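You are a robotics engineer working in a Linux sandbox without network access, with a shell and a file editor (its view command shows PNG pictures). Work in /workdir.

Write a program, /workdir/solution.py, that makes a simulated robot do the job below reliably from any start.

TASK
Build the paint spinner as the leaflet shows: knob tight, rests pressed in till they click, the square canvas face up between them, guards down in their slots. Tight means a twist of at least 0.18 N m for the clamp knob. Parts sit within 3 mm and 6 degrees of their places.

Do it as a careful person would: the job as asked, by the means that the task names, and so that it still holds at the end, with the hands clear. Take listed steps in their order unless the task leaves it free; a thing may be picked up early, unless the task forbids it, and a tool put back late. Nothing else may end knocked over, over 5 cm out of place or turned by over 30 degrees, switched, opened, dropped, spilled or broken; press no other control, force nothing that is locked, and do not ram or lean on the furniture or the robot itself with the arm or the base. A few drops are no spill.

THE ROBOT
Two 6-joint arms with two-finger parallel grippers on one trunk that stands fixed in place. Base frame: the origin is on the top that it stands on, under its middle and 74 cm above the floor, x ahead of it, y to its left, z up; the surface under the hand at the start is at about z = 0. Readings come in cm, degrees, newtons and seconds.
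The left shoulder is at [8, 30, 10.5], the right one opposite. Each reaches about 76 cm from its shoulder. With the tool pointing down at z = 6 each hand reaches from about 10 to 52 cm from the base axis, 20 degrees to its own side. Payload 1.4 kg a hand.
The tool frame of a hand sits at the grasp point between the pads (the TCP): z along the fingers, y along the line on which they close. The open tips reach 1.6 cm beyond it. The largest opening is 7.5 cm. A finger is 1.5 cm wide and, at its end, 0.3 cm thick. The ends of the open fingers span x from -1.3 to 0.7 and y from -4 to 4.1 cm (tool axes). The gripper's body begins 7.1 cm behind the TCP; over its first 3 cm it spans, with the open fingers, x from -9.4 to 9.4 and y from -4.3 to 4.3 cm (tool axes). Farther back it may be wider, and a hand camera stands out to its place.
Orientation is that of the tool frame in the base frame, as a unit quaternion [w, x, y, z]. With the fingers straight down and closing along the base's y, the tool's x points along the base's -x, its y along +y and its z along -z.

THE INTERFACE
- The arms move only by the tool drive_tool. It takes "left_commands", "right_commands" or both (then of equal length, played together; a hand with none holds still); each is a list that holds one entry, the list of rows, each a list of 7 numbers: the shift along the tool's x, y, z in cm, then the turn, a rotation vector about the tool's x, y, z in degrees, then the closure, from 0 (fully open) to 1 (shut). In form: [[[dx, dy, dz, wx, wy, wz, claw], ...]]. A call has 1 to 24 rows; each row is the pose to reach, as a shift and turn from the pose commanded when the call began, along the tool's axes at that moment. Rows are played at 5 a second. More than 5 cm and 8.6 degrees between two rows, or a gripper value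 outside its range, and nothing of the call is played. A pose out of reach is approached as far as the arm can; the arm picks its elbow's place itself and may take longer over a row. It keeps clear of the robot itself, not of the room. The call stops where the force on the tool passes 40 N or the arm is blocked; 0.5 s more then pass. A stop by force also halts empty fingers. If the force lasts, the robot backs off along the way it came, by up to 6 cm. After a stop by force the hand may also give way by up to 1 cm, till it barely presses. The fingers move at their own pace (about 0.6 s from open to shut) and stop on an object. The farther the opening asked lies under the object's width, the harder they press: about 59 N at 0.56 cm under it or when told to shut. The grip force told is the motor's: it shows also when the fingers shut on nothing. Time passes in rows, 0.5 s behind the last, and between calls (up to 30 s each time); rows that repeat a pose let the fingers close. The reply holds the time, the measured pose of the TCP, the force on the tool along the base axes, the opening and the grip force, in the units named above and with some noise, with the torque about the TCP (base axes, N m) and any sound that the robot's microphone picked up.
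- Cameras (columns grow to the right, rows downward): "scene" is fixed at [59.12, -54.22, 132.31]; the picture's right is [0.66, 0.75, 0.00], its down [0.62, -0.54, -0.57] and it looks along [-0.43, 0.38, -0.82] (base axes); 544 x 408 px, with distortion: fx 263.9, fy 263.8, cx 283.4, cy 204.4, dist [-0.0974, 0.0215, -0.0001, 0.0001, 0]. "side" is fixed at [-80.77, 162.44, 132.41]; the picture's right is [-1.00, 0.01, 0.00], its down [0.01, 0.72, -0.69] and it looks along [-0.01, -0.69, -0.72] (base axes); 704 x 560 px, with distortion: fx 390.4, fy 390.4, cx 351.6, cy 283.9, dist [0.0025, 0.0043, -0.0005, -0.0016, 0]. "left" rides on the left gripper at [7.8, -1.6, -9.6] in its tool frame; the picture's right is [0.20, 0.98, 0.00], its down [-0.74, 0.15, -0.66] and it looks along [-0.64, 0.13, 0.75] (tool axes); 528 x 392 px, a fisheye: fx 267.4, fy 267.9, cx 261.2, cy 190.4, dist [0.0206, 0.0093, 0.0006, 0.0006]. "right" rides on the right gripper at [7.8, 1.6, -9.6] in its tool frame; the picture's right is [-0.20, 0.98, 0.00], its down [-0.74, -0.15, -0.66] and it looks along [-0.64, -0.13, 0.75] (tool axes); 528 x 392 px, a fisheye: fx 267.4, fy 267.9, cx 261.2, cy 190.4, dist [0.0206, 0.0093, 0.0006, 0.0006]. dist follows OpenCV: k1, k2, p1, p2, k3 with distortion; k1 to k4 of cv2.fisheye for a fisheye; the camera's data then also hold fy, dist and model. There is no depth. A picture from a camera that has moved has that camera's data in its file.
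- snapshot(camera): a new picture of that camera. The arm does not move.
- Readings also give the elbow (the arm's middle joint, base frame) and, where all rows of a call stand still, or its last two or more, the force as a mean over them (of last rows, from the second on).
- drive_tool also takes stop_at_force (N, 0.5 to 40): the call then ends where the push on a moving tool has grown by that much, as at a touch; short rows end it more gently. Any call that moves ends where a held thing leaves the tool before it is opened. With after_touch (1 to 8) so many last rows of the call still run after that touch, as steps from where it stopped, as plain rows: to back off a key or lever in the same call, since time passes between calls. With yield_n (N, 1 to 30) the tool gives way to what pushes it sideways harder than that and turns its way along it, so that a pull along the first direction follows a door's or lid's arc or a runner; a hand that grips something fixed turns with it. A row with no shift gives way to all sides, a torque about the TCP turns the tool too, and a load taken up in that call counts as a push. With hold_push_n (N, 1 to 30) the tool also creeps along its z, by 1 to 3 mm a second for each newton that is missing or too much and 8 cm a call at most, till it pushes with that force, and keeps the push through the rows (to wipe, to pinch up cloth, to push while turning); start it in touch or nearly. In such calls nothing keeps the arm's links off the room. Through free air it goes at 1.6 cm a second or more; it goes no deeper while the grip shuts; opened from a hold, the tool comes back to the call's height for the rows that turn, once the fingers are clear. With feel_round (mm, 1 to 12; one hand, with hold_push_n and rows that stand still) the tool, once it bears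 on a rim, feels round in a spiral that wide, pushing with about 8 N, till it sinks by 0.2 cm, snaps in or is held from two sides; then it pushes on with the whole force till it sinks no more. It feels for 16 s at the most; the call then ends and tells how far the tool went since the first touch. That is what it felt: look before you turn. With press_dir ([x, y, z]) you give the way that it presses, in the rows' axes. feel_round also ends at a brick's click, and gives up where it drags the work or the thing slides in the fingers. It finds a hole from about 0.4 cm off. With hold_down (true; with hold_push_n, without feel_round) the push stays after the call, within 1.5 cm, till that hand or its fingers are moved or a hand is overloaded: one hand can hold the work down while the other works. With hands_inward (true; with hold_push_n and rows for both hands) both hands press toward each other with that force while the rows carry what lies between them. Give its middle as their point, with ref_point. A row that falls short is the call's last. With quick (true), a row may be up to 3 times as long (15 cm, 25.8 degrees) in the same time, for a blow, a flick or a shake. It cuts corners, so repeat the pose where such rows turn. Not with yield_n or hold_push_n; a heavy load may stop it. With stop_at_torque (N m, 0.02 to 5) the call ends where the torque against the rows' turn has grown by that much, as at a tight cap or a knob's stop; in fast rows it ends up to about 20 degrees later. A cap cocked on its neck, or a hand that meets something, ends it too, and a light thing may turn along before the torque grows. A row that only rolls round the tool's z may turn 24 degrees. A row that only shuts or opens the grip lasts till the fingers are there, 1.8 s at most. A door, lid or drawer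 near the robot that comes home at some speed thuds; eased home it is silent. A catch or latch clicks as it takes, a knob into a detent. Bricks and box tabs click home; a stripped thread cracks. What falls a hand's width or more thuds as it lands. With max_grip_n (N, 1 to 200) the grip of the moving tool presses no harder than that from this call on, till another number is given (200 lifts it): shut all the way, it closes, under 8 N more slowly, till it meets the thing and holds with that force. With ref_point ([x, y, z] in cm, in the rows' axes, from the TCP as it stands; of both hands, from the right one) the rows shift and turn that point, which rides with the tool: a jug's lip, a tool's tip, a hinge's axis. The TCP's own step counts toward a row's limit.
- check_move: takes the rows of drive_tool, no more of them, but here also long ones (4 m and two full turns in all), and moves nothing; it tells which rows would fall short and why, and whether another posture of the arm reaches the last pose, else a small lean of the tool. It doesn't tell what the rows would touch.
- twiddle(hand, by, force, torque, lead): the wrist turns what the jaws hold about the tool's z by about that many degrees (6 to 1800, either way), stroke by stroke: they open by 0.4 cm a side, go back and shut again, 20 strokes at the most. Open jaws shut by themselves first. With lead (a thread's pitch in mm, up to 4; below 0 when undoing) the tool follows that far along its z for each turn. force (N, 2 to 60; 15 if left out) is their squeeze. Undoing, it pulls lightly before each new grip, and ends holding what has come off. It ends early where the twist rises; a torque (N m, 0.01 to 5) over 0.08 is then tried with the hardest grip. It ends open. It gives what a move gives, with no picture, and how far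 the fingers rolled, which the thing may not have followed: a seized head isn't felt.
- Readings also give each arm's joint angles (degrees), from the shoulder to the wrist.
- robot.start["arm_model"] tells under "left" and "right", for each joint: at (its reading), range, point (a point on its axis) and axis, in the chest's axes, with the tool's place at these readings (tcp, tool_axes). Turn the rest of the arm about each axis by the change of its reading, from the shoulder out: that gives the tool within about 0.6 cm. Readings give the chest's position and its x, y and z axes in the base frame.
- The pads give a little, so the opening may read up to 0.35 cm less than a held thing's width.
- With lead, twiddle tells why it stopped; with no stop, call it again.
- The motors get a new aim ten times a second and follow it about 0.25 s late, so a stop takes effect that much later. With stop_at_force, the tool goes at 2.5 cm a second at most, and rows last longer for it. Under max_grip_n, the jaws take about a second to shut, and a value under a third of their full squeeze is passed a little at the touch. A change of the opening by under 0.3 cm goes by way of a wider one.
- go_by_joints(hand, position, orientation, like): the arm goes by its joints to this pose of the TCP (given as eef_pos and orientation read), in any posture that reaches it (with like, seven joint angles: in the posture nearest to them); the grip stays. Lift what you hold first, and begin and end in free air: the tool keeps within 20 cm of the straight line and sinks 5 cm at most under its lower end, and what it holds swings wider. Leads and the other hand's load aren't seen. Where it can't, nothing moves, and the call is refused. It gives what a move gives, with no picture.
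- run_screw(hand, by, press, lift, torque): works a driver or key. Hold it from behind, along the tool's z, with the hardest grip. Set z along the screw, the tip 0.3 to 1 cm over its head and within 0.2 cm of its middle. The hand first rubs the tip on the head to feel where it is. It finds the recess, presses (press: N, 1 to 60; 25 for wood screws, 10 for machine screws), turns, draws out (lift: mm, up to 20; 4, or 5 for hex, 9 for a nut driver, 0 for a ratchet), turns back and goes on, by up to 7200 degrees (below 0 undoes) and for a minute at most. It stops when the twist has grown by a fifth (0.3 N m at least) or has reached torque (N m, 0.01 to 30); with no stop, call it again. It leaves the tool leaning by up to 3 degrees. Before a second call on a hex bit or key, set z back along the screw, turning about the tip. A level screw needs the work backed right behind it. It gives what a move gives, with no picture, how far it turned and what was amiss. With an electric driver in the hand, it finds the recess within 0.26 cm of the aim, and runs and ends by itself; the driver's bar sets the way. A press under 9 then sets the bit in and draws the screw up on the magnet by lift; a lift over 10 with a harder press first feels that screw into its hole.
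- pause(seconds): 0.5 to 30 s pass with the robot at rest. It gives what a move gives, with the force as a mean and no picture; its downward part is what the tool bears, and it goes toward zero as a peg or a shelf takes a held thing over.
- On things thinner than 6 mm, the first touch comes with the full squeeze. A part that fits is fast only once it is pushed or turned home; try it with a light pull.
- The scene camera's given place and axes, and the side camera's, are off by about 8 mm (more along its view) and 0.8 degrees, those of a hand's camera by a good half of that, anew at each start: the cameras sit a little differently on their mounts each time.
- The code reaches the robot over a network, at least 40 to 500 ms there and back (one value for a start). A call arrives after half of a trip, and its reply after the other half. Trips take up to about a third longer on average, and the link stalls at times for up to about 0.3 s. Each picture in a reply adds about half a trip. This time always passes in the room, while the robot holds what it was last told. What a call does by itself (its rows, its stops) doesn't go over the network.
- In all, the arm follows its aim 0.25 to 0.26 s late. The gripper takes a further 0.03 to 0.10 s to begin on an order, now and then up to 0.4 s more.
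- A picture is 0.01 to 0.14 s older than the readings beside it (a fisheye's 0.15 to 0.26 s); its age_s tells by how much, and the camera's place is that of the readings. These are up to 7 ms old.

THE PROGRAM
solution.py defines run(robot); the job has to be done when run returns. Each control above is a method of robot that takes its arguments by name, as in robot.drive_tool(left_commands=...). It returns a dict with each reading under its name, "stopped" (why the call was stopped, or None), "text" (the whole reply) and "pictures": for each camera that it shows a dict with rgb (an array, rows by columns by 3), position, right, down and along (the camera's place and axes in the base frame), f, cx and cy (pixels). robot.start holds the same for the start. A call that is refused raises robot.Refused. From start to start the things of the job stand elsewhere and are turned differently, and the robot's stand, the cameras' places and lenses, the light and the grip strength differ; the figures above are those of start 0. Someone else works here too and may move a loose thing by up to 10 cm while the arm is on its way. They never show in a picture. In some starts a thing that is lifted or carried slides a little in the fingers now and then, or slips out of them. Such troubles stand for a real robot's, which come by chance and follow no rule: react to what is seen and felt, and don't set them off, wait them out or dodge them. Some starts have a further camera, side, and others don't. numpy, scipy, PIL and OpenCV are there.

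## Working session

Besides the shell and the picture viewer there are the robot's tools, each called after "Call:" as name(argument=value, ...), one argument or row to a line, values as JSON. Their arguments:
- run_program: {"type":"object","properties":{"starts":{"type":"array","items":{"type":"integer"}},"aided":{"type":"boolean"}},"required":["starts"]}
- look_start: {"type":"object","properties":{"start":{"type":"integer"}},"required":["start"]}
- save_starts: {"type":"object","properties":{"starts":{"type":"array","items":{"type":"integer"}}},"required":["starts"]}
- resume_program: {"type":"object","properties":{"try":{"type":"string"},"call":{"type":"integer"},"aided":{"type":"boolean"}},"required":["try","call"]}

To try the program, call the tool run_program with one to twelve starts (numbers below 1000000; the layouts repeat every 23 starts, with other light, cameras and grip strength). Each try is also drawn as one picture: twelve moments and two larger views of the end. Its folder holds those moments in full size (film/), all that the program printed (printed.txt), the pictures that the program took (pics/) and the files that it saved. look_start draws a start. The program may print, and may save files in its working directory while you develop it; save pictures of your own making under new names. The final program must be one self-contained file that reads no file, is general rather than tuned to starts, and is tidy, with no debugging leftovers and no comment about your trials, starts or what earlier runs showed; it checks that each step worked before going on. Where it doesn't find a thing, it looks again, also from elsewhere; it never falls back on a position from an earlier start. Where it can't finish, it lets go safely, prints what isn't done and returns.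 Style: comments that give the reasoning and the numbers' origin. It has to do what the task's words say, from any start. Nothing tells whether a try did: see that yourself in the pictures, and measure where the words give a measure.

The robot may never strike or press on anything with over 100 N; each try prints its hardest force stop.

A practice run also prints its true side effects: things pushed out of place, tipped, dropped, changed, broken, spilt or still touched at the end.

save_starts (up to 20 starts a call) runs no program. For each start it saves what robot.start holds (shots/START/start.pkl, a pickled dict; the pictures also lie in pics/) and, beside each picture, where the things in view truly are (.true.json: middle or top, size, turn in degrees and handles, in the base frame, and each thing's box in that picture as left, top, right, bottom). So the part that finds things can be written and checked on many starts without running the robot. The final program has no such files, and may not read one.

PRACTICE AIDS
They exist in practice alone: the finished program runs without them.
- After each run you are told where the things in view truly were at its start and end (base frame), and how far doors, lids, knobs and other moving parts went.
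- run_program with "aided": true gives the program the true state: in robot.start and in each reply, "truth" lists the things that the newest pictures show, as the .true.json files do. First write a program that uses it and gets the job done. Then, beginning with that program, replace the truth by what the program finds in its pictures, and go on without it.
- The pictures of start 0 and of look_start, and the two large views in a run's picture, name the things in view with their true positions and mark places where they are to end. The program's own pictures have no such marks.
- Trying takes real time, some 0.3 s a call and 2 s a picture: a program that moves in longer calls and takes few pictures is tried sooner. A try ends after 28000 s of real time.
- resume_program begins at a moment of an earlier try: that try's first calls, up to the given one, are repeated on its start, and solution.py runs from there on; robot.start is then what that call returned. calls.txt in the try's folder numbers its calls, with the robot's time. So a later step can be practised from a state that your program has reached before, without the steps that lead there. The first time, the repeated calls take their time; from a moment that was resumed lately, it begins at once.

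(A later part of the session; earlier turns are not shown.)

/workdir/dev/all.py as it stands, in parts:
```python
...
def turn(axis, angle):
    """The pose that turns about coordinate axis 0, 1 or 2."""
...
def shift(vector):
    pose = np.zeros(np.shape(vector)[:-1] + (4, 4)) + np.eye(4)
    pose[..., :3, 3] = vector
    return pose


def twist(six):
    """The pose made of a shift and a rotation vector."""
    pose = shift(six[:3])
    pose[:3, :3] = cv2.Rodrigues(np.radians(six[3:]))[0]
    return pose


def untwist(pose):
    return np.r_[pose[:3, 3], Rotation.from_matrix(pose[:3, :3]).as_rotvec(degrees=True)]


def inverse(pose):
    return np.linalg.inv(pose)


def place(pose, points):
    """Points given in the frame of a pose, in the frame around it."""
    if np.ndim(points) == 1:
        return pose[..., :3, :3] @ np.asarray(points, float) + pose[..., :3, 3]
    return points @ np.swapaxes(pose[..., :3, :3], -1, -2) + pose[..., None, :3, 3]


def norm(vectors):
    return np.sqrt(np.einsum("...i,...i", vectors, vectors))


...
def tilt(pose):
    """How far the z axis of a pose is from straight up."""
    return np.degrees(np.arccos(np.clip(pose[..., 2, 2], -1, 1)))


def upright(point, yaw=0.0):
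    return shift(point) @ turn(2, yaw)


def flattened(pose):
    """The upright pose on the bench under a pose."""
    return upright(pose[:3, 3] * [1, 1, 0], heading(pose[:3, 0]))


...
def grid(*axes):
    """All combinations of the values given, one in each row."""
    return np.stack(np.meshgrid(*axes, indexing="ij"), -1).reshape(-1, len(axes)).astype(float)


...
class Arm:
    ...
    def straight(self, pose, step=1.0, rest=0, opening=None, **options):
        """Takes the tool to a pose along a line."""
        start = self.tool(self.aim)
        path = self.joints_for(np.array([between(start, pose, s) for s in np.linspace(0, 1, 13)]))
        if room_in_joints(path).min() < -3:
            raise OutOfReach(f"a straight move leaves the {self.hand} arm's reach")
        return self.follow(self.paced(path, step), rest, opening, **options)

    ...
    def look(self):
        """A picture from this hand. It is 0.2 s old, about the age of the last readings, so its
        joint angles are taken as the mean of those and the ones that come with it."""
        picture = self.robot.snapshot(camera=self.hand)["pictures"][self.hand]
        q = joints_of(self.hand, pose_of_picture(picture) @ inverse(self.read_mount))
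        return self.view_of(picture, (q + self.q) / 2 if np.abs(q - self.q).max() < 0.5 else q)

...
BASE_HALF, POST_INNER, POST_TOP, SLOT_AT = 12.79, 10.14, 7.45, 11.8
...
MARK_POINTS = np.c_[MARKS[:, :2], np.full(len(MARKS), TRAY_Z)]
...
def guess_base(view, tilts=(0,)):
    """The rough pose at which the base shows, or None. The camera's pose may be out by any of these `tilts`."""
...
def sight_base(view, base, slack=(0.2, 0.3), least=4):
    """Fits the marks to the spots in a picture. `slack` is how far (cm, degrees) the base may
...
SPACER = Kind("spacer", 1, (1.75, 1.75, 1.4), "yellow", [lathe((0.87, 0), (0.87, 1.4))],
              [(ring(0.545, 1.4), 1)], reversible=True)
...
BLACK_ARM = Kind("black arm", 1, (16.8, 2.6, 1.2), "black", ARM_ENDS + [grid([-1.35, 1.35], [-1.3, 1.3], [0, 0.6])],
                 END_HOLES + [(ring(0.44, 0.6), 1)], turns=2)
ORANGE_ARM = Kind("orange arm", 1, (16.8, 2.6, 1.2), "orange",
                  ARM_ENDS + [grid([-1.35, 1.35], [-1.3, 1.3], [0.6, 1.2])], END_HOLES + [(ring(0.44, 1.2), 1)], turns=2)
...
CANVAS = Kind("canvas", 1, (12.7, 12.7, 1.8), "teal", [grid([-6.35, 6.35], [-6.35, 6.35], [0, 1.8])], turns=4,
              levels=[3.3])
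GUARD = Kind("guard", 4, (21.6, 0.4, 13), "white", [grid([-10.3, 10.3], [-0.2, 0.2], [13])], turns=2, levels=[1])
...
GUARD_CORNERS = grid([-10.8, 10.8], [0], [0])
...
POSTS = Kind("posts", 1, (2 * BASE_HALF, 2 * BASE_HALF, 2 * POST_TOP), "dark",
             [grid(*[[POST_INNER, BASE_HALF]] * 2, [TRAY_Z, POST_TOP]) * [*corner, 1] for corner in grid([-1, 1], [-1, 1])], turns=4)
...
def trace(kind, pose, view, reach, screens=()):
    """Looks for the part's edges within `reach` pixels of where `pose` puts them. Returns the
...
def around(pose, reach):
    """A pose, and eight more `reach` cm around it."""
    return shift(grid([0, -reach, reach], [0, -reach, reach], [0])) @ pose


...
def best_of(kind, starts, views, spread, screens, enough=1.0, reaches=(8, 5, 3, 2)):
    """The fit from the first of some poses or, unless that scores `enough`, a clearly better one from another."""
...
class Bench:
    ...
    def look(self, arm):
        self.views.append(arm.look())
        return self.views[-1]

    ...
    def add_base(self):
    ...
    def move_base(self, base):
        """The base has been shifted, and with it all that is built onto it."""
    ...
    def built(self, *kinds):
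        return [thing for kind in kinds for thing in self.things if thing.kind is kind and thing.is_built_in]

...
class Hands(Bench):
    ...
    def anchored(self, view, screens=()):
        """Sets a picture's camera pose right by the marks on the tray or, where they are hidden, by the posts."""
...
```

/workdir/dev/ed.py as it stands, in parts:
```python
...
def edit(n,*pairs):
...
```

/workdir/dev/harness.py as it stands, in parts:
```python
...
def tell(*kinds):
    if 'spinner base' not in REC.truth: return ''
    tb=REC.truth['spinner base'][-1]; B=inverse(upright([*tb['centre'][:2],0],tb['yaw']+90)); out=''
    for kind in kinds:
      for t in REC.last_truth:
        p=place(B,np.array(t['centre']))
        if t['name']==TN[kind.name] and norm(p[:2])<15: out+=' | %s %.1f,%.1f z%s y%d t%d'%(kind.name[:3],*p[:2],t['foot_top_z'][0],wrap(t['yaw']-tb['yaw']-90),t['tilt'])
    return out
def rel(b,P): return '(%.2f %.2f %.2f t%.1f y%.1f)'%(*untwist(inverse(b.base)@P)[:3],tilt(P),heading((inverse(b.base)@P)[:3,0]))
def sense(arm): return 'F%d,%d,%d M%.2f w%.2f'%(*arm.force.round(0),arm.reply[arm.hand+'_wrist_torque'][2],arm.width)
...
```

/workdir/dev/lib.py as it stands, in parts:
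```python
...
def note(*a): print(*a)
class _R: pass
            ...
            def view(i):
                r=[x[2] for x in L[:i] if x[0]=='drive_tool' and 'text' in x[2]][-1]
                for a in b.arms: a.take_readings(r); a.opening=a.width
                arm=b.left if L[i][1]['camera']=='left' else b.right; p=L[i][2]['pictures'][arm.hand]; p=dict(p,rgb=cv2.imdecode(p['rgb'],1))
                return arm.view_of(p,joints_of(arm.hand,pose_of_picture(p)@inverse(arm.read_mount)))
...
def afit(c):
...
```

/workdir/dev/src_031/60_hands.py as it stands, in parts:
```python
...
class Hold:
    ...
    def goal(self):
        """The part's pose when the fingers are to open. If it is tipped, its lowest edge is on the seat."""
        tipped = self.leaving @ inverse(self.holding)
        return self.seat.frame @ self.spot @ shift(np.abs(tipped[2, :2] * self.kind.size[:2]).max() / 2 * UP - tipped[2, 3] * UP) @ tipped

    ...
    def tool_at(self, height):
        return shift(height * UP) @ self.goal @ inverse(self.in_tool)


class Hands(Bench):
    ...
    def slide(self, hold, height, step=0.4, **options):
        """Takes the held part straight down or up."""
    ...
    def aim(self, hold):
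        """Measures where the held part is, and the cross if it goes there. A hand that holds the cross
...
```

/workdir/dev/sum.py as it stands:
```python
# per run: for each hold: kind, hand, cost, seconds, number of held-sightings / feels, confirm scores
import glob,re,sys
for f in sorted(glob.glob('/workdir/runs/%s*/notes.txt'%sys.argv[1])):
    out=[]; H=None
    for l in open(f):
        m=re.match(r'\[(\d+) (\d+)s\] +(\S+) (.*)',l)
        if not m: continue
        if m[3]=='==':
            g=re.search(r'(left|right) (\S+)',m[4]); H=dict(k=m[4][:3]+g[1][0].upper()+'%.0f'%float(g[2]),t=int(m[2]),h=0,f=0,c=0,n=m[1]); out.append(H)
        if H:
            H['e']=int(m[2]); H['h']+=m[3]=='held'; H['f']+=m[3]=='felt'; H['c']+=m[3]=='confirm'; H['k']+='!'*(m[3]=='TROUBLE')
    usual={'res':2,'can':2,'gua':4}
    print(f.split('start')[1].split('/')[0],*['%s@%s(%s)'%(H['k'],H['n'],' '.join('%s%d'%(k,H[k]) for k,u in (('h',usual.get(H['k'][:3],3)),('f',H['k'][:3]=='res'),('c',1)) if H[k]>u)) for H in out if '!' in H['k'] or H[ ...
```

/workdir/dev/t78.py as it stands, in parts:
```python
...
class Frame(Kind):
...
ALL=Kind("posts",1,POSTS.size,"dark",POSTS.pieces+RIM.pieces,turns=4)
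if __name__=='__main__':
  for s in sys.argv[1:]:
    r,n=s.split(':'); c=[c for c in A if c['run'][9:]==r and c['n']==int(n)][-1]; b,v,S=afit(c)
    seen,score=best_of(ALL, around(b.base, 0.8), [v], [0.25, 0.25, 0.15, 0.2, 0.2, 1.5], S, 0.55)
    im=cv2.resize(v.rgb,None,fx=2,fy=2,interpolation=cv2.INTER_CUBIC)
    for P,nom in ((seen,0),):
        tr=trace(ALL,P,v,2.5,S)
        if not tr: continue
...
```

View /workdir/dev/a.png

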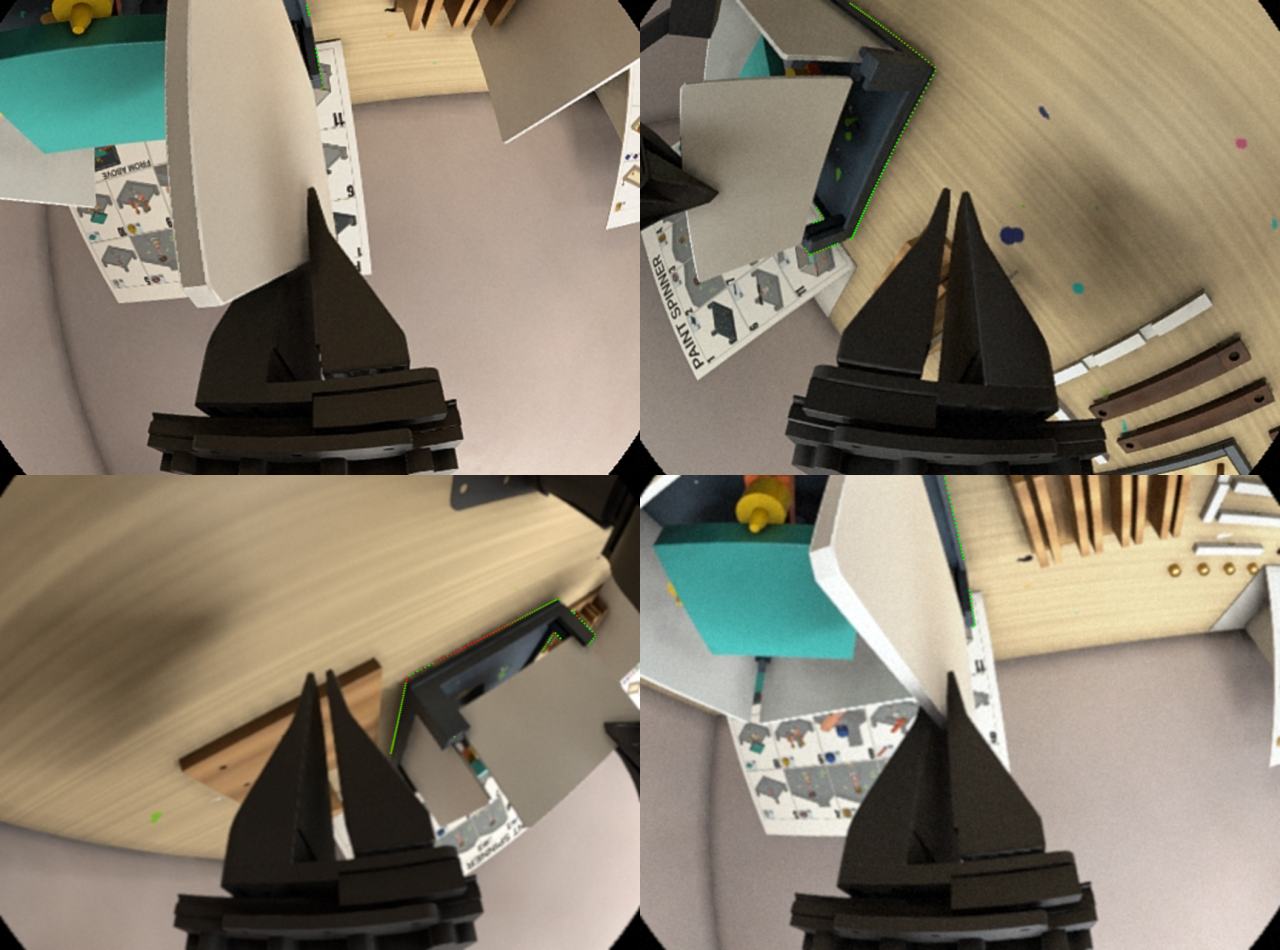

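```bash
cd /workdir/dev; cat > t79.py <<'E'
__name__='x'; exec(open('/workdir/dev/t78.py').read()); 
import __main__
FR=Frame("posts",1,POSTS.size,"dark",POSTS.pieces,turns=4)
part=int(sys.argv[1]); out={}
for i,c in list(enumerate(A))[part::2]:
    if c['held'][0]!='guard' and i%3: continue
    b,v,S=afit(c); r={}
    for nm,K,y,st in (('P',POSTS,.4,0),('A',ALL,.4,0),('F',FR,.4,0),('Aw',ALL,2,0),('Fw',FR,2,0),('Fp',FR,2,1),('Ap',ALL,2,1)):
        B=b.base@upright([.4,-.3,0],2) if st else b.base
        shown=(trace(K,B,v,1,S) or [0])[-1]
        seen,score=best_of(K, around(B, 0.8), [v], [0.25, 0.25, 0.15, 0.2, 0.2, y], S, 0.55 if shown>.3 else -1)
        r[nm]=np.r_[untwist(inverse(b.base)@seen),shown,score]
    out[i]=r
pickle.dump(out,open('t79_%d.pkl'%part,'wb'))
E
sed -i "s/^__name__='x'; exec(open('\/workdir\/dev\/t78.py').read()); /exec(open('\/workdir\/dev\/t78.py').read().split('if __name')[0])/" t79.py
export OMP_NUM_THREADS=1 OPENBLAS_NUM_THREADS=1; time (python3 t79.py 0 & python3 t79.py 1; wait)
```

```text
real	1m39.192s
user	3m9.711s
sys	0m1.424s
```

```bash
cd /workdir/dev; cat > t80.py <<'E'
import pickle,numpy as np
np.set_printoptions(precision=2,suppress=True,linewidth=170)
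A=pickle.load(open('afits.pkl','rb')); R={**pickle.load(open('t79_0.pkl','rb')),**pickle.load(open('t79_1.pkl','rb'))}
for name,sel in (('guard own',lambda c:c['held']==('guard',c['hand'])),('guard watcher',lambda c:c['held'][0]=='guard' and c['held'][1]!=c['hand']),('other',lambda c:c['held'][0]!='guard')):
    I=[i for i in sorted(R) if sel(A[i])]; print(name,len(I))
    for nm in R[I[0]]:
        X=np.array([R[i][nm] for i in I]); ok=(X[:,7]>.5)&(X[:,6]>.05); Y=X[ok]; p=lambda x:np.percentile(x,[50,90,98])
        print('  %-3s ok %.2f xy'%(nm,ok.mean()),p(np.hypot(*Y[:,:2].T)),'z',p(abs(Y[:,2])),'yaw',p(abs(Y[:,5])),'shown',np.percentile(X[:,6],[10,50,90]),'score',np.percentile(Y[:,7],[10,50]))
E
python3 t80.py
```

```text
guard own 527
  P   ok 0.69 xy [0.15 0.27 0.36] z [0.08 0.21 0.29] yaw [0.14 0.3  0.45] shown [0.   0.12 0.25] score [0.67 0.82]
  A   ok 0.65 xy [0.18 0.34 0.49] z [0.08 0.23 0.32] yaw [0.17 0.51 0.98] shown [0.   0.1  0.21] score [0.64 0.81]
  F   ok 0.67 xy [0.15 0.3  0.38] z [0.08 0.21 0.29] yaw [0.16 0.41 0.56] shown [0.   0.11 0.21] score [0.66 0.8 ]
  Aw  ok 0.66 xy [0.18 0.38 0.58] z [0.08 0.23 0.32] yaw [0.29 1.03 1.88] shown [0.   0.1  0.21] score [0.63 0.81]
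  Fw  ok 0.67 xy [0.15 0.31 0.41] z [0.09 0.22 0.31] yaw [0.27 0.72 1.12] shown [0.   0.11 0.21] score [0.65 0.8 ]
  Fp  ok 0.56 xy [0.23 0.43 0.72] z [0.1  0.22 0.31] yaw [0.35 1.11 2.03] shown [0.   0.11 0.21] score [0.65 0.81]
  Ap  ok 0.57 xy [0.27 0.6  0.85] z [0.09 0.22 0.29] yaw [0.38 1.6  2.63] shown [0.  0.1 0.2] score [0.62 0.82]
guard watcher 432
  P   ok 0.99 xy [0.15 0.31 0.65] z [0.08 0.24 0.44] yaw [0.17 0.45 0.92] shown [0.17 0.39 0.6 ] score [0.61 0.76]
  A   ok 0.93 xy [0.17 0.37 0.54] z [0.08 0.27 0.59] yaw [0.21 0.54 0.84] shown [0.12 0.35 0.58] score [0.64 0.81]
  F   ok 0.97 xy [0.15 0.31 0.49] z [0.08 0.26 0.56] yaw [0.19 0.44 0.56] shown [0.15 0.38 0.59] score [0.61 0.75]
  Aw  ok 0.94 xy [0.18 0.38 0.56] z [0.08 0.26 0.58] yaw [0.26 0.85 1.63] shown [0.12 0.35 0.58] score [0.63 0.81]
  Fw  ok 0.97 xy [0.15 0.31 0.5 ] z [0.07 0.25 0.56] yaw [0.23 0.53 1.06] shown [0.15 0.38 0.59] score [0.61 0.75]
  Fp  ok 0.92 xy [0.17 0.36 0.53] z [0.11 0.27 0.55] yaw [0.29 0.78 2.46] shown [0.14 0.36 0.58] score [0.59 0.74]
  Ap  ok 0.94 xy [0.2  0.42 0.72] z [0.1  0.31 0.58] yaw [0.31 1.16 2.  ] shown [0.11 0.34 0.57] score [0.61 0.8 ]
other 184
  P   ok 0.84 xy [0.23 0.45 0.62] z [0.1  0.25 0.31] yaw [0.21 0.38 0.57] shown [0.   0.29 0.64] score [0.59 0.77]
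  A   ok 0.82 xy [0.27 0.57 0.94] z [0.12 0.23 0.28] yaw [0.22 0.63 1.32] shown [0.   0.31 0.59] score [0.61 0.79]
  F   ok 0.83 xy [0.25 0.5  0.91] z [0.11 0.25 0.31] yaw [0.21 0.5  0.81] shown [0.   0.3  0.63] score [0.58 0.71]
  Aw  ok 0.82 xy [0.26 0.58 0.91] z [0.09 0.21 0.27] yaw [0.36 1.46 2.83] shown [0.   0.31 0.59] score [0.62 0.78]
  Fw  ok 0.84 xy [0.25 0.48 1.03] z [0.09 0.24 0.3 ] yaw [0.32 1.41 2.85] shown [0.   0.3  0.63] score [0.58 0.71]
  Fp  ok 0.79 xy [0.27 0.73 1.09] z [0.16 0.31 0.37] yaw [0.39 1.76 2.95] shown [0.   0.31 0.63] score [0.57 0.7 ]
  Ap  ok 0.80 xy [0.28 0.71 0.97] z [0.14 0.25 0.35] yaw [0.56 1.64 3.17] shown [0.   0.31 0.58] score [0.59 0.75]
```

```bash
cd /workdir/dev; cat >> t80.py <<'E'
seen=set()
for i in sorted(R):
    d=R[i]['F']-R[i]['P']
    if np.linalg.norm(d[:3])>.4 and R[i]['F'][7]>.5 and (A[i]['run'],A[i]['hand'],A[i]['held'][0]=='guard') not in seen:
        seen.add((A[i]['run'],A[i]['hand'],A[i]['held'][0]=='guard')); print(A[i]['run'][9:]+':%d'%A[i]['n'],A[i]['hand'],A[i]['held'],R[i]['P'][[0,1,2,5,6,7]],R[i]['F'][[0,1,2,5,6,7]])
E
python3 t80.py | tail -n +25; sed -i 's/best_of(ALL,/best_of(FR,/; s/trace(ALL/trace(FR/; s/0.2, 0.2, 1.5\]/0.2, 0.2, 0.4]/; s/^if __name__/FR=Frame("posts",1,POSTS.size,"dark",POSTS.pieces,turns=4)\nif __name__/' t78.py
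```

```text
149:162 left ('spacer', 'right') [-0.05 -0.18 -0.1  -0.46  0.59  0.56] [-0.51 -0.38 -0.11  1.53  0.61  0.6 ]
152:879 left ('guard', 'right') [-0.62  0.11 -0.1  -1.28  0.44  0.53] [-0.26 -0.29 -0.1  -0.4   0.46  0.58]
159:119 left ('bearing', 'right') [-0.63 -0.16  0.11 -0.04  0.43  0.67] [-1.    0.    0.14 -0.43  0.52  0.55]
159:827 left ('guard', 'right') [-0.82  0.13 -0.26 -1.52  0.46  0.53] [-0.51 -0.22 -0.34 -0.89  0.46  0.61]
167:735 left ('guard', 'left') [0.09 0.15 0.01 0.11 0.17 0.6 ] [ 0.11 -0.42  0.15  0.1   0.19  0.7 ]
172:159 left ('spacer', 'right') [-0.13  0.09  0.05  0.28  0.61  0.55] [ 0.03 -0.35 -0.02 -0.07  0.64  0.52]
183:150 left ('spacer', 'right') [-0.04 -0.41 -0.02 -0.    0.57  0.51] [-0.18  0.23  0.11  0.27  0.51  0.51]
191:704 left ('guard', 'right') [-0.73  0.15 -0.08 -1.27  0.41  0.6 ] [-0.29 -0.25 -0.09 -0.41  0.43  0.63]
200:745 right ('guard', 'left') [ 0.34  0.64 -0.15  0.48  0.39  0.6 ] [-0.02  0.17 -0.01 -0.12  0.44  0.58]
203:200 left ('hub', 'right') [-0.24 -0.11  0.23 -0.03  0.59  0.79] [-0.41  0.4   0.28 -0.58  0.62  0.69]
```

```bash
cd /workdir/dev; python3 t78.py 149:162 159:119 183:150 203:200
```

```text
149:162 0.6016105553167237 [-0.51 -0.38 -0.11  0.07  0.53  1.53]
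159:119 0.5503753701536622 [-1.    0.    0.14 -0.02  0.38 -0.43]
183:150 0.5116680618853684 [-0.18  0.23  0.11 -0.17  0.13  0.27]
203:200 0.6864963806389596 [-0.41  0.4   0.28 -0.14  0.18 -0.58]
```

View /workdir/dev/a.png

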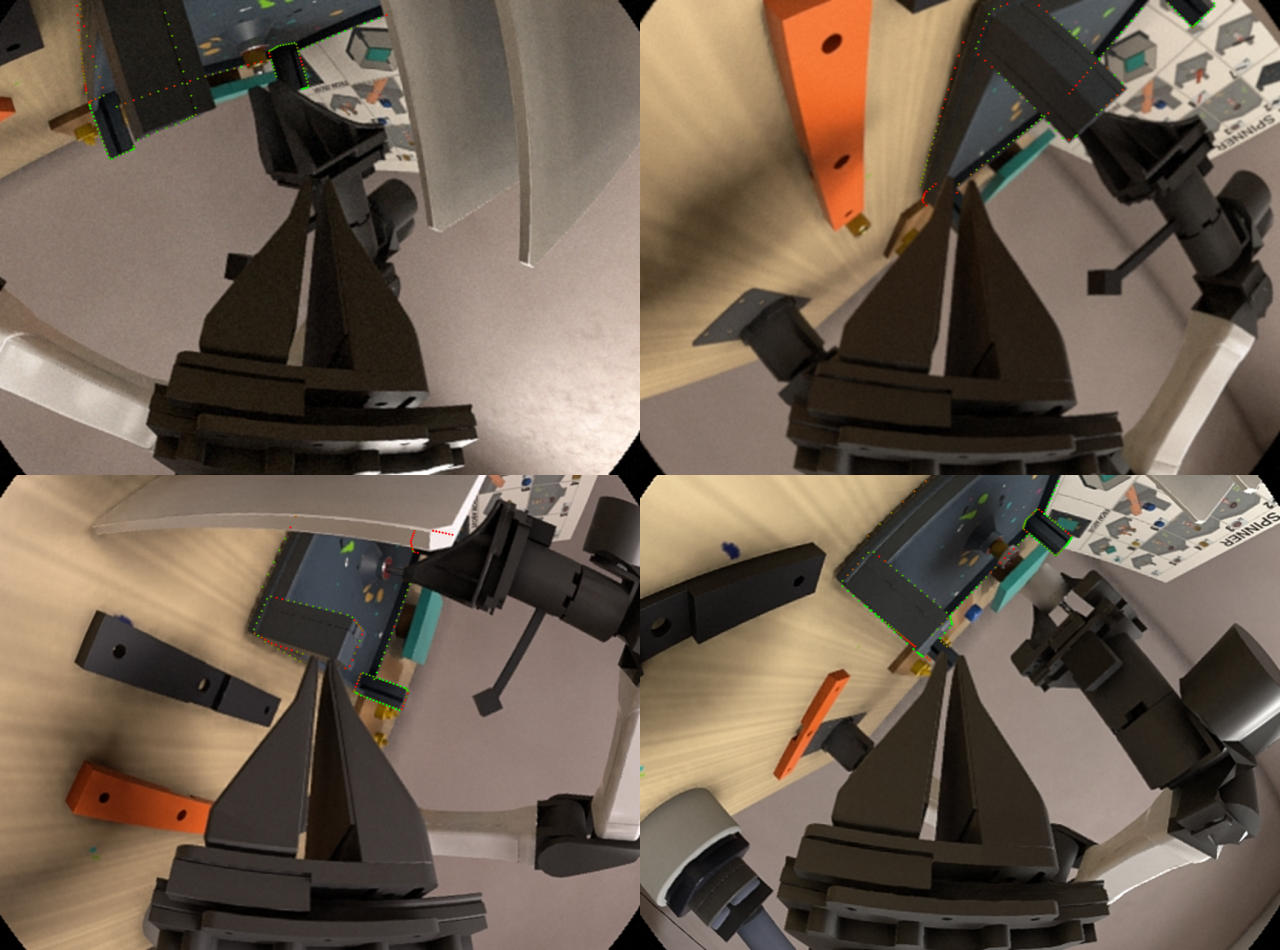

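```bash
cd /workdir/dev; cat >> t80.py <<'E'
print('FILTER'); run=None; W={}
for i in sorted(R):
    c=A[i]; x=R[i]['Fw']
    if c['run']!=run: run=c['run']; H=[]
    if c['held'][0]!='guard' or x[6]<.25 or x[7]<.6: continue
    H=[h for h in H if h[0]!=c['hand'] or abs(h[1]-c['q']).max()>8][-2:]+[(c['hand'],c['q'],x)]
    if len(H)==3:
        m=np.median([h[2] for h in H],0); W[run]=np.maximum(W.get(run,0),[np.hypot(*m[:2]),abs(m[5])])
print(np.sort(np.array(list(W.values())),0).T)
E
python3 t80.py | sed -n '/FILTER/,$p'; sed -n '/def __init__(self, robot)/,/def set_wall/p' src/50_bench.py; sed -n '/def send/,$p' src/20_arm.py
```

```text
FILTER
[[0.07 0.08 0.08 0.09 0.09 0.1  0.11 0.11 0.13 0.14 0.14 0.17 0.18 0.25 0.26 0.28 0.35]
 [0.03 0.04 0.05 0.07 0.09 0.11 0.13 0.14 0.14 0.18 0.24 0.31 0.33 0.35 0.37 0.47 0.61]]
    def __init__(self, robot):
        self.robot = robot
        # Until the bench has been looked over, all that is lower than the guards counts as
        # taken, and the walls as standing just beyond where the hands start.
        self.solids = {
            "bench": Solid.spanning([-200, -200, -50], [200, 200, 0]),
            "unseen": Solid.spanning([14, -200, 0], [200, 200, 14.5]),
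            "foot of mast": MAST[0], "mast": MAST[1],
            "leaflets": Solid.spanning([53, -200, 0], [200, 200, 200])}
        self.left, self.right = self.arms = [Arm(robot, hand, self.solids) for hand in SIDE]
        self.left.other, self.right.other = self.right, self.left
        self.set_wall(self.right.tool()[1, 3] - 9)
        self.views, self.base, self.fingers = [], None, {}
        self.things, self.mistaken = [], []
        self.sightings = {arm: [] for arm in self.arms}
        self.rng = np.random.default_rng(1)

    def set_wall(self, y):
    def send(self, commands, openings=None, **options):
        """Plays joint commands as rows. Returns whether a stop that `options` ask for ended them."""
        openings = np.broadcast_to(self.opening if openings is None else openings, len(commands))
        path = np.vstack([self.command, np.clip(commands, Q_MIN + 0.1, Q_MAX - 0.1)])
        counts = np.ceil(self.rows_needed(path, 4.7, 8.2) / (3 if "quick" in options else 1) + 1e-9).astype(int)
        commands = np.vstack([np.linspace(a, b, count + 1)[1:] for a, b, count in zip(path, path[1:], counts)])
        openings = np.repeat(openings, counts)
        # Twenty rows of 8 degrees stay under the half turn that a rotation vector can hold.
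        for first in range(0, len(commands), 20):
            part = commands[first:first + 20]
            stopped = self.drive(**self.rows(part, openings[first:first + 20]), **options)
            if stopped:
                if "left the tool" in stopped:
                    raise Lost(stopped)
                if not options.keys() & {"stop_at_force", "stop_at_torque", "feel_round"}:
                    raise Trouble(stopped)
                return True
            if "out of reach" in self.reply["text"]:
                self.forget_command()
                if "would meet" in self.reply["text"]:
                    self.back_off()
                    raise OutOfReach(f"the {self.hand} arm would meet the robot")
                # A command that only lies a little beyond a joint's stop does no harm.
                if np.abs(commands[-1] - self.q).max() > 6:
                    raise OutOfReach(f"the {self.hand} arm falls short of a pose")
        if "hold_push_n" in options:
            self.forget_command(-self.force)
        return False

    def drive(self, **arguments):
        """One call of drive_tool. Returns why it was stopped, which sets the commands of both arms to their readings."""
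        reply = self.robot.drive_tool(**arguments)
        for arm in (self, self.other):
            arm.take_readings(reply)
            if reply["stopped"]:
                arm.forget_command()
        return reply["stopped"]

    def back_off(self):
        """At the limit that the robot keeps to itself it refuses most moves, so the hand steps right away from it."""
        q = self.joints_for(shift(unit(grid([-1, 0, 1], [-1, 0, 1], [0.3, 1]))) @ self.tool())
        step = q[(self.leeway(np.nan_to_num(q), None, self.other.q) + 0.5 * self.clearance(q)).argmax()] - self.q
        self.drive(**self.rows(self.command + np.outer([1, 1], np.nan_to_num(step)), [self.opening] * 2))
        self.forget_command()

    def rows(self, commands, openings):
        """Joint commands as an argument for drive_tool. The last one becomes the present command."""
        poses = inverse(chain(self.hand, self.command)[-1]) @ chain(self.hand, commands)[-1]
        claws = np.clip(1 - np.array(openings) / FULL_OPEN, 0, 1)
        self.command, self.opening = commands[-1], float(openings[-1])
        return {self.hand + "_commands": [[[*untwist(pose).tolist(), float(claw)] for pose, claw in zip(poses, claws)]]}

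    def rows_needed(self, path, step, angle):
        """For each leg of a path, how many rows of `step` cm and `angle` degrees it is long."""
        poses = chain(self.hand, path)[-1]
        moves = inverse(poses[:-1]) @ poses[1:]
        angles = np.degrees(Rotation.from_matrix(moves[:, :3, :3]).magnitude())
        return np.maximum(norm(moves[:, :3, 3]) / step, angles / angle)

    def forget_command(self, push=0 * UP):
        """Where the robot has changed the command by itself, it is known only from the readings and the hand's push."""
        self.aim, self.last_way = self.q, np.zeros(6)
        self.command = self.q + self.pushing(push)

    def accept_position(self):
        """In free air only friction parts the command from the readings, so later moves can start from those."""
        self.aim, self.command = self.q, self.q + FRICTION * self.last_way

    def pushing(self, force):
        """What to add to the joints' commands for the fingertips to push with this force."""
        return GIVE * np.degrees(force @ self.jacobian(self.aim, UP)) / 100

    def follow(self, path, rest=0, openings=None, **options):
        """Goes through joint angles, leading each joint by its friction so that it keeps up."""
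        if np.isnan(path).any():
            raise OutOfReach(f"a move leaves the {self.hand} arm's reach")
        commands = []
        for q in path:
            self.last_way = np.clip(self.last_way + (q - self.aim) / 0.08, -1, 1)
            self.aim = q
            commands.append(q + FRICTION * self.last_way)
        return self.send(np.array(commands + commands[-1:] * rest), openings, **options)

    def paced(self, path, step):
        """Rows along a finely sampled path, at most `step` cm or 7 degrees each, eased at both ends."""
        rows = np.maximum(self.rows_needed(path, step, min(6.8, 4 * step)), np.abs(np.diff(path, axis=0)).max(1) / 10)
        done = np.r_[0, np.cumsum(rows + 1e-9)]
        pace = np.r_[0.35, 0.7, np.ones(max(0, int(np.ceil(done[-1] - 2)))), 0.65, 0.3]
        at = np.cumsum(pace) / pace.sum() * done[-1]
        return np.stack([np.interp(at, done, joint) for joint in path.T], -1)

    def travel(self, goal, opening=None, rest=0, then=(), requests=2):
        """Goes to joint angles by a free way. The other arm is asked to fold up if it is near
        them or near the postures to follow, or if no roomy way works at once."""
        if np.isnan(goal).any():
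            raise OutOfReach(f"a pose is out of the {self.hand} arm's reach")
        if self.other.gap_to(*self.balls(np.array([goal, *then]))).min() < 3:
            self.other.park(requests - 1)
        for margin, attempts in ((2.5, 60), (2.5, 70), (1.2, 150), (0.4, 400)):
            self.accept_position()
            way = self.find_way(goal, opening, margin, attempts)
            try:
                if way:
                    return self.pass_along(way, opening, rest)
            except OutOfReach:
                self.caution += 0.4
            self.other.park(requests - 1)
        raise OutOfReach(f"there is no free way for the {self.hand} arm")

    def pass_along(self, way, opening, rest):
        """Slower with a load, so that it keeps its seat. The fingers go to their new opening where they have most room."""
        rows = self.paced(np.vstack([np.linspace(a, b, 30) for a, b in zip(way, way[1:])]), 2.8 if len(self.load) else 4.0)
        if opening is not None:
            room = self.clearance(rows, tuple(np.linspace(self.width, opening, 5).round(1))).clip(max=2)
            room = ndimage.minimum_filter1d(room, 4, origin=-2)
            opening = np.where(np.arange(len(rows) + rest) < room.argmax(), self.opening, opening)
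        self.follow(rows, rest, opening)
        self.accept_position()

    def park(self, requests=1):
        """Folds the arm up, unless it holds something."""
        if requests >= 0 and not self.is_busy and not len(self.load) and np.abs(self.aim - self.parked).max() > 3:
            self.travel(self.parked, requests=requests)

    def straight(self, pose, step=1.0, rest=0, opening=None, **options):
        """Takes the tool to a pose along a line."""
        start = self.tool(self.aim)
        path = self.joints_for(np.array([between(start, pose, s) for s in np.linspace(0, 1, 13)]))
        if room_in_joints(path).min() < -3:
            raise OutOfReach(f"a straight move leaves the {self.hand} arm's reach")
        return self.follow(self.paced(path, step), rest, opening, **options)

    def settle(self, pose, point):
        """Brings a point of the tool over where it would be at `pose`, going by the readings.
        The three big joints stick and jump by a millimetre, so the wrist does the last 4 mm."""
        for _ in range(3):
            miss = place(pose, point) - place(self.tool(), point)
            if norm(miss[:2]) < 0.1 and abs(miss[2]) < 0.3:
                break
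            jac, step = self.jacobian(self.q, point), np.zeros(6)
            if norm(miss[:2]) > 0.4 or abs(miss[2]) > 0.3:
                step[:3] = np.linalg.solve(jac[:, :3], miss)
            else:
                use = jac[:2, 3:5]
                step[3:5] = np.linalg.solve(use.T @ use + 0.004 * np.eye(2), use.T @ miss[:2])
                step[np.abs(step) * norm(jac[:2].T) < 0.03] = 0
            self.accept_position()
            self.follow(np.linspace(self.q, self.q + step, 4)[1:], 2)
        self.accept_position()

    def ease(self):
        """Takes the push off the hand, so that it does not jump when the fingers open."""
        self.aim, self.last_way = self.q, np.zeros(6)
        self.follow([self.q], 1)

    def retreat(self, distance, rise=0.0):
        """Draws the hand back along its fingers, and upward, as far as reach and room allow."""
        shares = np.linspace(0, 1, 9)[:, None] * UP
        tools = shift(rise * shares) @ self.tool(self.aim) @ shift(-distance * shares)
        gaps = self.clearance(self.joints_for(tools), self.opening)
        gaps -= min(gaps[0], 0.3)
        last = np.flatnonzero((gaps >= 0) & (np.minimum.accumulate(gaps) > -0.6))[-1]
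        if last:
            with contextlib.suppress(OutOfReach):
                self.straight(tools[last], 0.8, 2)
        self.accept_position()

    def grip(self, opening, force=200):
        self.send(np.array([self.command] * 2), opening, max_grip_n=force)
        return self.width

    def look(self):
        """A picture from this hand. It is 0.2 s old, about the age of the last readings, so its
        joint angles are taken as the mean of those and the ones that come with it."""
        picture = self.robot.snapshot(camera=self.hand)["pictures"][self.hand]
        q = joints_of(self.hand, pose_of_picture(picture) @ inverse(self.read_mount))
        return self.view_of(picture, (q + self.q) / 2 if np.abs(q - self.q).max() < 0.5 else q)

    def view_of(self, picture, q):
        return View(picture, self, q)
```

```bash
cd /workdir/dev; cat > t81.py <<'E'
import re,glob,numpy as np,collections
D=collections.defaultdict(list)
for f in sorted(glob.glob('../runs/02[589]_*/notes.txt')+glob.glob('../runs/03*/notes.txt')):
    for m in re.finditer(r'\[(\d+) \d+s\] confirm ([a-z ]+) \d+ ([\d.-]+) \((.*?)\)(.*)',open(f).read()): D[m[2]].append((float(m[3]),f[17:-10],m[1],m[4],m[5][:60]))
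for k,v in D.items():
    v.sort(); print(k,len(v),np.percentile([x[0] for x in v],[2,5,10,25,50]).round(2))
    if k not in('guard',):
        for x in v[:4]: print('    ',*x)
E
python3 t81.py
```

```text
bearing 117 [0.17 0.4  0.47 0.53 0.61]
     0.03 113 187 -0.02 0.03 4.63 t0.3 y15.0   | bea -0.0,-0.1 z2.5 y-121 t0 | bea 4.6,2.1 z1.3 y-50 t180
     0.07 113 192 -0.04 -0.58 4.52 t0.1 y15.0   | bea -0.0,-0.1 z2.5 y-121 t0 | bea 4.6,2.1 z1.3 y-50 t180
     0.1 113 182 0.45 0.54 4.62 t0.0 y15.0   | bea -0.0,-0.1 z2.5 y-121 t0 | bea 4.6,2.1 z1.3 y-50 t180
     0.32 126 210 -0.08 0.04 4.85 t0.9 y0.0   | bea 0.0,0.0 z2.5 y-26 t0 | bea -0.0,0.1 z4.7 y17 t0
spacer 56 [0.33 0.35 0.39 0.43 0.45]
     0.33 118 160 -0.04 0.10 3.47 t2.9 y135.0   | spa 0.0,0.0 z3.3 y-177 t0
     0.33 128 189 -0.09 0.00 3.19 t2.1 y15.0   | spa 0.0,0.0 z3.3 y-96 t0
     0.34 174 265 -0.10 -0.07 3.13 t0.7 y15.0   | spa 0.0,0.0 z3.3 y-99 t0
     0.35 137 162 -0.06 -0.02 3.25 t1.8 y30.0   | spa -0.1,0.0 z3.3 y7 t0
hub 53 [0.55 0.55 0.56 0.58 0.6 ]
     0.53 120 211 -0.05 -0.04 2.72 t0.2 y-75.0   | hub 0.0,0.1 z2.9 y-150 t0
     0.55 131 230 -0.06 0.10 2.85 t0.9 y-60.0   | hub 0.0,0.1 z2.9 y108 t0
     0.55 155 214 -0.03 0.08 2.83 t0.9 y30.0   | hub 0.0,0.1 z2.9 y81 t0
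     0.55 198 226 0.02 -0.01 2.86 t0.6 y-0.0   | hub 0.0,0.0 z2.9 y47 t0
black arm 52 [0.65 0.67 0.69 0.74 0.79]
     0.63 152 255 -0.15 -0.01 6.49 t0.6 y-45.1   | bla -0.1,-0.0 z6.5 y-45 t0
     0.65 123 272 -0.15 0.04 6.42 t0.1 y74.3   | bla -0.1,-0.0 z6.5 y-106 t0
     0.66 151 390 -0.18 -0.08 6.44 t0.2 y-30.0   | bla -0.2,0.0 z6.5 y150 t0
     0.68 170 264 0.02 -0.09 6.46 t1.4 y15.0   | bla 0.0,-0.1 z6.5 y-164 t0
orange arm 54 [0.67 0.74 0.82 0.85 0.88]
     0.45 186 319 0.04 -0.14 6.45 t0.3 y-46.1   | ora 0.4,0.2 z2.3 y44 t46
     0.67 131 297 0.19 0.17 6.48 t0.1 y-46.4   | ora 0.2,0.1 z6.5 y-46 t0
     0.71 195 295 -0.18 0.02 6.43 t0.3 y75.1   | ora -0.2,0.1 z6.5 y76 t0
     0.75 170 321 -0.03 0.01 6.51 t0.2 y-75.3   | ora 0.0,0.0 z6.5 y105 t0
knob 66 [0.4  0.41 0.43 0.55 0.67]
     0.35 155 478 0.11 -0.24 8.15 t1.1 y-5.7   | kno 0.1,-0.1 z7.7 y74 t0
     0.39 146 378 0.02 -0.28 8.14 t0.4 y-3.8   | kno 0.1,-0.1 z7.7 y99 t0
     0.41 129 370 -0.04 -0.13 7.99 t0.5 y-37.1   | kno 0.1,-0.1 z7.7 y96 t0
     0.41 142 389 -0.01 -0.13 7.99 t0.5 y18.6   | kno 0.1,0.0 z7.7 y95 t0
rest 180 [0.73 0.8  0.83 0.9  0.92]
     0.5 147 496 6.92 -1.26 7.75 t0.7 y-10.8   | res -1.2,-6.8 z6.8 y-117 t0 | res 7.0,-1.2 z6.8 y-115 t5
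     0.61 147 449 -1.51 -6.83 7.68 t0.5 y-101.4   | res -1.3,-6.9 z6.8 y-118 t1
     0.63 170 595 7.03 0.12 7.70 t0.7 y0.8   | res 0.4,-6.9 z6.8 y-98 t2 | res -0.3,7.0 z6.8 y153 t0 | 
     0.72 152 546 4.11 -5.64 7.55 t0.1 y-52.5   | res -5.4,-4.3 z6.8 y-39 t0 | res 4.1,-5.7 z6.8 y-143 t1 
canvas 45 [0.52 0.61 0.67 0.7  0.76]
     0.21 131 653 -0.78 0.25 9.04 t2.8 y-16.2   | can -0.2,0.2 z9.2 y-107 t1
     0.56 99 658 0.06 -0.55 9.09 t3.5 y54.0   | can -0.3,0.1 z9.3 y-36 t1
     0.61 193 614 0.21 0.02 9.21 t2.5 y63.4   | can 0.1,0.1 z9.4 y-25 t0
     0.62 129 616 -0.91 0.14 9.28 t6.6 y43.4   | can -0.7,0.8 z8.8 y-47 t8
guard 157 [0.33 0.38 0.4  0.49 0.55]
```

```bash
cd /workdir/dev; cat ed.py; cat > /tmp/e.py <<'E'
from ed import edit
edit(40, '''        return found[:, :3], found[:, 3:], np.zeros(len(found), bool)

''', '''        return found[:, :3], found[:, 3:], np.zeros(len(found), bool)


class Rim(Kind):
    """The base's rim together with its posts. The rim is long, so every other point of it will do."""

    def outline(self, eye):
        rim = super().outline(eye)
        keep = np.flatnonzero(np.abs(rim[0][:, :2]).min(1) < POST_INNER)[::2]
        return [np.concatenate([posts, own[keep]]) for posts, own in zip(POSTS.outline(eye), rim)]

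''',
'''KINDS = [GUARD,''', '''RIM = Rim("rim", 1, POSTS.size, "dark", [grid(*[[-BASE_HALF, BASE_HALF]] * 2, [0.5, 2.45])], turns=4)
KINDS = [GUARD,''')
edit(50, '''        self.things, self.mistaken = [], []
''', '''        self.things, self.mistaken, self.base_as_seen = [], [], []
''',
'''        self.base = base
        self.add_base()

    def screens''', '''        self.base, self.base_as_seen = base, []
        self.add_base()

    def track_base(self, eye, seen):
        """One fit of the base's outline may be 1 cm off, so it counts as moved only by the middle one of three,
        from three places. That is good to 3 mm and half a degree."""
        self.base_as_seen = [other for other in self.base_as_seen if norm(other[0] - eye) > 4][-2:] + [(eye, seen)]
        move = np.median([untwist(inverse(self.base) @ pose) for _, pose in self.base_as_seen], 0)
        if len(self.base_as_seen) == 3 and (norm(move[:2]) > 0.6 or abs(move[5]) > 0.8):
            self.move_base(self.base @ twist(move))

    def screens''')
edit(60, ('''        """Sets a picture's camera pose right by the marks''', '''    def post_watcher'''),
'''        """Sets a picture's camera pose right by the marks on the tray or, where they are hidden, by the posts.
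        For the guards the cameras look from outside the base, and then its rim helps, above all with its turn."""
        sighting = sight_base(view, self.base)
        if not sighting:
            guess = guess_base(view)
            sighting = guess is not None and sight_base(view, flattened(guess), (1, 0.5), 7)
        if sighting:
            seen, doubt = view.pose @ sighting.seen, 0.04
            if sighting.marks >= 7 and norm(place(seen - self.base, MARK_POINTS)[:, :2]).max() > 0.9:
                self.move_base(seen)
        else:
            kind = RIM if self.built(CANVAS) else POSTS
            screens = [*screens, *self.screens(("post", "rim")), view.arm.other]
            shown = (trace(kind, self.base, view, 1, screens) or [0])[-1]
            tells_turn = kind is RIM and shown > 0.25
            seen, score = best_of(kind, around(self.base, 0.8), [view], [0.25, 0.25, 0.15, 0.2, 0.2, 1.5 if tells_turn else 0.4],
                                  screens, 0.55 if shown > 0.3 else -1)
            note('anchor posts', view.arm.hand, shown, score)
            if shown < 0.08 or score < 0.5:
                view.doubt = 0.22
                return view
            if tells_turn and score > 0.6:
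                self.track_base(view.eye, seen)
            doubt = 0.08
        note('anchor', view.arm.hand, sighting.marks if sighting else 0, untwist(inverse(self.base) @ seen)[[0, 1, 2, 5]])
        view.pose, view.doubt = self.base @ inverse(seen) @ view.pose, doubt
        return view

''',
'''        note('felt', hold.height - before, sense(arm), tell(hold.kind))
        return hold.height < before - 0.3
''', '''        if not hold.kind.is_round:
            # An arm is held off its middle, so the hand also sinks if it only swings between the pads.
            self.aim(hold)
        note('felt', hold.height - before, sense(arm), tell(hold.kind))
        return hold.height < before - 0.3

    def dab(self, hold):
        """Works the orange arm into the black one's notch, which it may ride on, 6 mm too high. Under a push the
        black one would only turn along, so the orange one is lifted, turned and shifted a little, and set down again."""
        if hold.kind is not ORANGE_ARM or hold.height > 0.95:
            return False
        arm, axis = hold.arm, shift(hold.goal[:3, 3])
        for number, angle in enumerate((-1.3, 1.3, 0, -2.6, 2.6, -0.7, 0.7, 0)):
            move = shift(place(turn(2, 135 * number), [0.12, 0, 0])) @ axis @ turn(2, angle) @ inverse(axis)
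            arm.straight(move @ hold.tool_at(1.1), 0.4, 1)
            arm.straight(move @ hold.tool_at(-0.15), 0.4, 2, stop_at_force=8)
            note('dab', angle, rel(self, hold.pose), sense(arm), tell(ORANGE_ARM, BLACK_ARM))
            if hold.height < 0.3:
                return True
        return False
''',
'''    @staticmethod
    def feel(hold, width=4):''', '''    def feel(self, hold, width=4):''',
'''self.feel(hold) or hold.height < 0.25):''', '''self.feel(hold) or hold.height < 0.25 or self.dab(hold)):''',
'''                is_free = False
            self.slide(hold, depth + 2, 0.7)''', '''                is_free = False
            # If it stuck only farther down, the aim was good.
            hold.misses -= hold.height < depth - 0.8
            self.slide(hold, depth + 2, 0.7)''',
'abs(angle) / 600 >', 'abs(angle) / 450 >')
edit(70, '''            if score > least - 0.15 * (thing.kind is SPACER) and norm''', '''            # Little of the spacer shows, whereas one arm may pass for the other.
            enough = {SPACER: least - 0.15, BLACK_ARM: 0.55, ORANGE_ARM: 0.55}.get(thing.kind, least)
            if score > enough and norm''',
'''                    self.aim(hold)
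                    corners = place(inverse(hold.goal) @ hold.pose, GUARD_CORNERS)
                    if tilt(hold.pose) > 3.5 or np.abs(corners[:, 1]).max() > 0.75:
                        break
''', '''                    known = hold.in_tool, hold.in_camera
                    self.aim(hold)
                    corners = place(inverse(hold.goal) @ hold.pose, GUARD_CORNERS)
                    if tilt(hold.pose) > 3.5 or np.abs(corners[:, 1]).max() > 0.75:
                        break
                    if abs(corners[:, 0].mean()) > 0.7:
                        # The slots leave no room for that, so the fit has taken a wrong edge.
                        hold.in_tool, hold.in_camera = known
''')
E
PYTHONPATH=. python3 /tmp/e.py; grep -n "self.feel\|misses" src/*.py | grep -v "def misses\|misses(" ; sed -n '/def anchored/,/def post_watcher/p' src/60_hands.py | tail -5
```

```text
import glob
def edit(n,*pairs):
    p=glob.glob('/workdir/dev/src/%s*.py'%n)[0] if isinstance(n,int) else n; s=open(p).read()
    for a,b in zip(pairs[::2],pairs[1::2]):
        if isinstance(a,tuple):
            assert s.count(a[0])==1,(s.count(a[0]),a[0]); i=s.index(a[0]); j=s.index(a[1],i+1) if a[1] else len(s); s=s[:i]+b+s[j:]
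        else:
            assert s.count(a)==1,(s.count(a),a); s=s.replace(a,b)
    open(p,'w').write(s)
src/30_view.py:268:        misses = [w @ untwist(inverse(s.seen) @ e) for w, s, e in zip(weights, sightings, expected)]
src/30_view.py:269:        return np.concatenate(misses + [errors / ERROR_SPREAD, fingers[1] @ (errors[MOUNT_ERROR] - fingers[0]),
src/40_parts.py:224:            misses, noise = offsets - slips[i, 3], 0.3 * max(reach, 1)
src/40_parts.py:225:            trust = merit / (noise ** 2 + 0.36 * misses ** 2)
src/40_parts.py:227:            gradient -= jac.T @ (misses * trust)
src/60_hands.py:99:        self.mouth, self.misses = MOUTH.get(self.kind, 0) * UP, -1
src/60_hands.py:451:        two misses the measure is likely to be off again, so the part is aimed 2.5 mm to one side after another."""
src/60_hands.py:452:        hold.misses += 1
src/60_hands.py:457:            hold.in_tool = hold.in_tool @ shift(place(turn(2, 120 * hold.misses), [0.25 * (hold.misses > 1), 0, 0]))
src/60_hands.py:495:                if not (is_free or self.feel(hold) or hold.height < 0.25 or self.dab(hold)):
src/60_hands.py:502:            hold.misses -= hold.height < depth - 0.8
src/70_build.py:438:        Feeling makes up for 2.5 mm. If the peg misses again and again, it is aimed short or long."""
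src/70_build.py:445:            is_in = arm.heard_click or self.feel(hold, 8) or arm.reply["stopped"]
        note('anchor', view.arm.hand, sighting.marks if sighting else 0, untwist(inverse(self.base) @ seen)[[0, 1, 2, 5]])
        view.pose, view.doubt = self.base @ inverse(seen) @ view.pose, doubt
        return view

    def post_watcher(self, hold, anew=False):
```

```bash
cd /workdir/dev; cat > /tmp/e.py <<'E'
from ed import edit
edit(60, '''is_free or self.feel(hold) or hold.height < 0.25 or self.dab(hold)):''', '''is_free or self.dab(hold) or self.feel(hold) or hold.height < 0.25):''',
'''        """A picture from this hand and one from the other."""
        return [self.anchored(each.look(), screens) for each in (arm, arm.other)]
''', '''        """A picture from this hand and one from the other, taken anew if they show that the base has moved."""
        for _ in range(2):
            base = self.base
            views = [self.anchored(each.look(), screens) for each in (arm, arm.other)]
            if self.base is base:
                break
        return views
''')
E
PYTHONPATH=. python3 /tmp/e.py; for s in 184 185 187 188 193 194 195 198 200 203; do echo -n "$s: "; grep TROUBLE ../runs/031_start$s/notes.txt | cut -c1-90 | tr '\n' ';'; echo; done; python3 sum.py 031 | cut -c1-220
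```

```text
184: [101 276s] TROUBLE OutOfReach('the left arm would meet the robot') ;[121 334s] TROUBLE OutOfReach('the left arm would meet the robot') ;
185: [133 314s] TROUBLE OutOfReach('the left arm would meet the robot') ;
187: [92 236s] TROUBLE Lost('stopped in row 12 (right hand): the held thing left the tool; the ;[206 460s] TROUBLE Lost('the fingers shut to 0.0 cm on the bearing') ;[350 744s] TROUBLE Lost('the knob is no longer where it was') ;
188: [118 314s] TROUBLE Lost('the spacer is no longer where it was') ;[796 1939s] TROUBLE Lost('the guard is no longer where it was') ;
193: 
194: [188 394s] TROUBLE Lost('the hub is no longer where it was') ;
195: 
198: [124 320s] TROUBLE Lost('the spacer is no longer where it was') ;
200: 
203: [171 366s] TROUBLE Lost('the hub is no longer where it was') ;[746 1543s] TROUBLE Lost('stopped in row 11 (left hand): the held thing left the tool; the;
184 beaL0!@95() beaL0!@115() oraR0@341(f1) guaL3@748(h6 c2)
185 spaL10!@124() blaR0@290(f1) knoR0@350(h6 f1 c2) guaL3@746(c2)
186 oraR0@265(h9 f3) knoR2!!@350(h6 f4) knoR5!@527()
187 beaR0!@84() spaR1@147(f1) beaL3!@187() beaR0@218(f1) oraR1@312(f1) knoR0!@347() knoR0@373(f1 c2) guaL0@667(h6 c2) guaL3@758(c2)
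188 spaR0!@115() knoR0@383(c2) guaL5!@792()
191 guaR1@606(c2) guaR1@686(h11 c3) guaL4!@770(h13) guaL9!@892(h14)
193 blaR2@199(f1) knoR7@289(c2) resR1@482(h3 f2) guaL2@676(c2) guaL4@719(c2)
194 hubR0!@186() hubR0@196(f1) resR3@458(h3 f2)
195 beaR0@182(c2) knoR0@295(c2)
198 spaR0!@121() guaR0@613(h6) guaL6@697(h6)
200 oraR1@277(f1) resR0@405(h6 f5) resR0@535(h3 f2) guaR0@799(c2)
203 hubR5!@168() hubR7@183(h6 f2) blaR0@236(f1) oraR0@268(f1) knoR0@306(c2) guaR1@697(c2) guaL3!@738() guaL5@777(h5)
```

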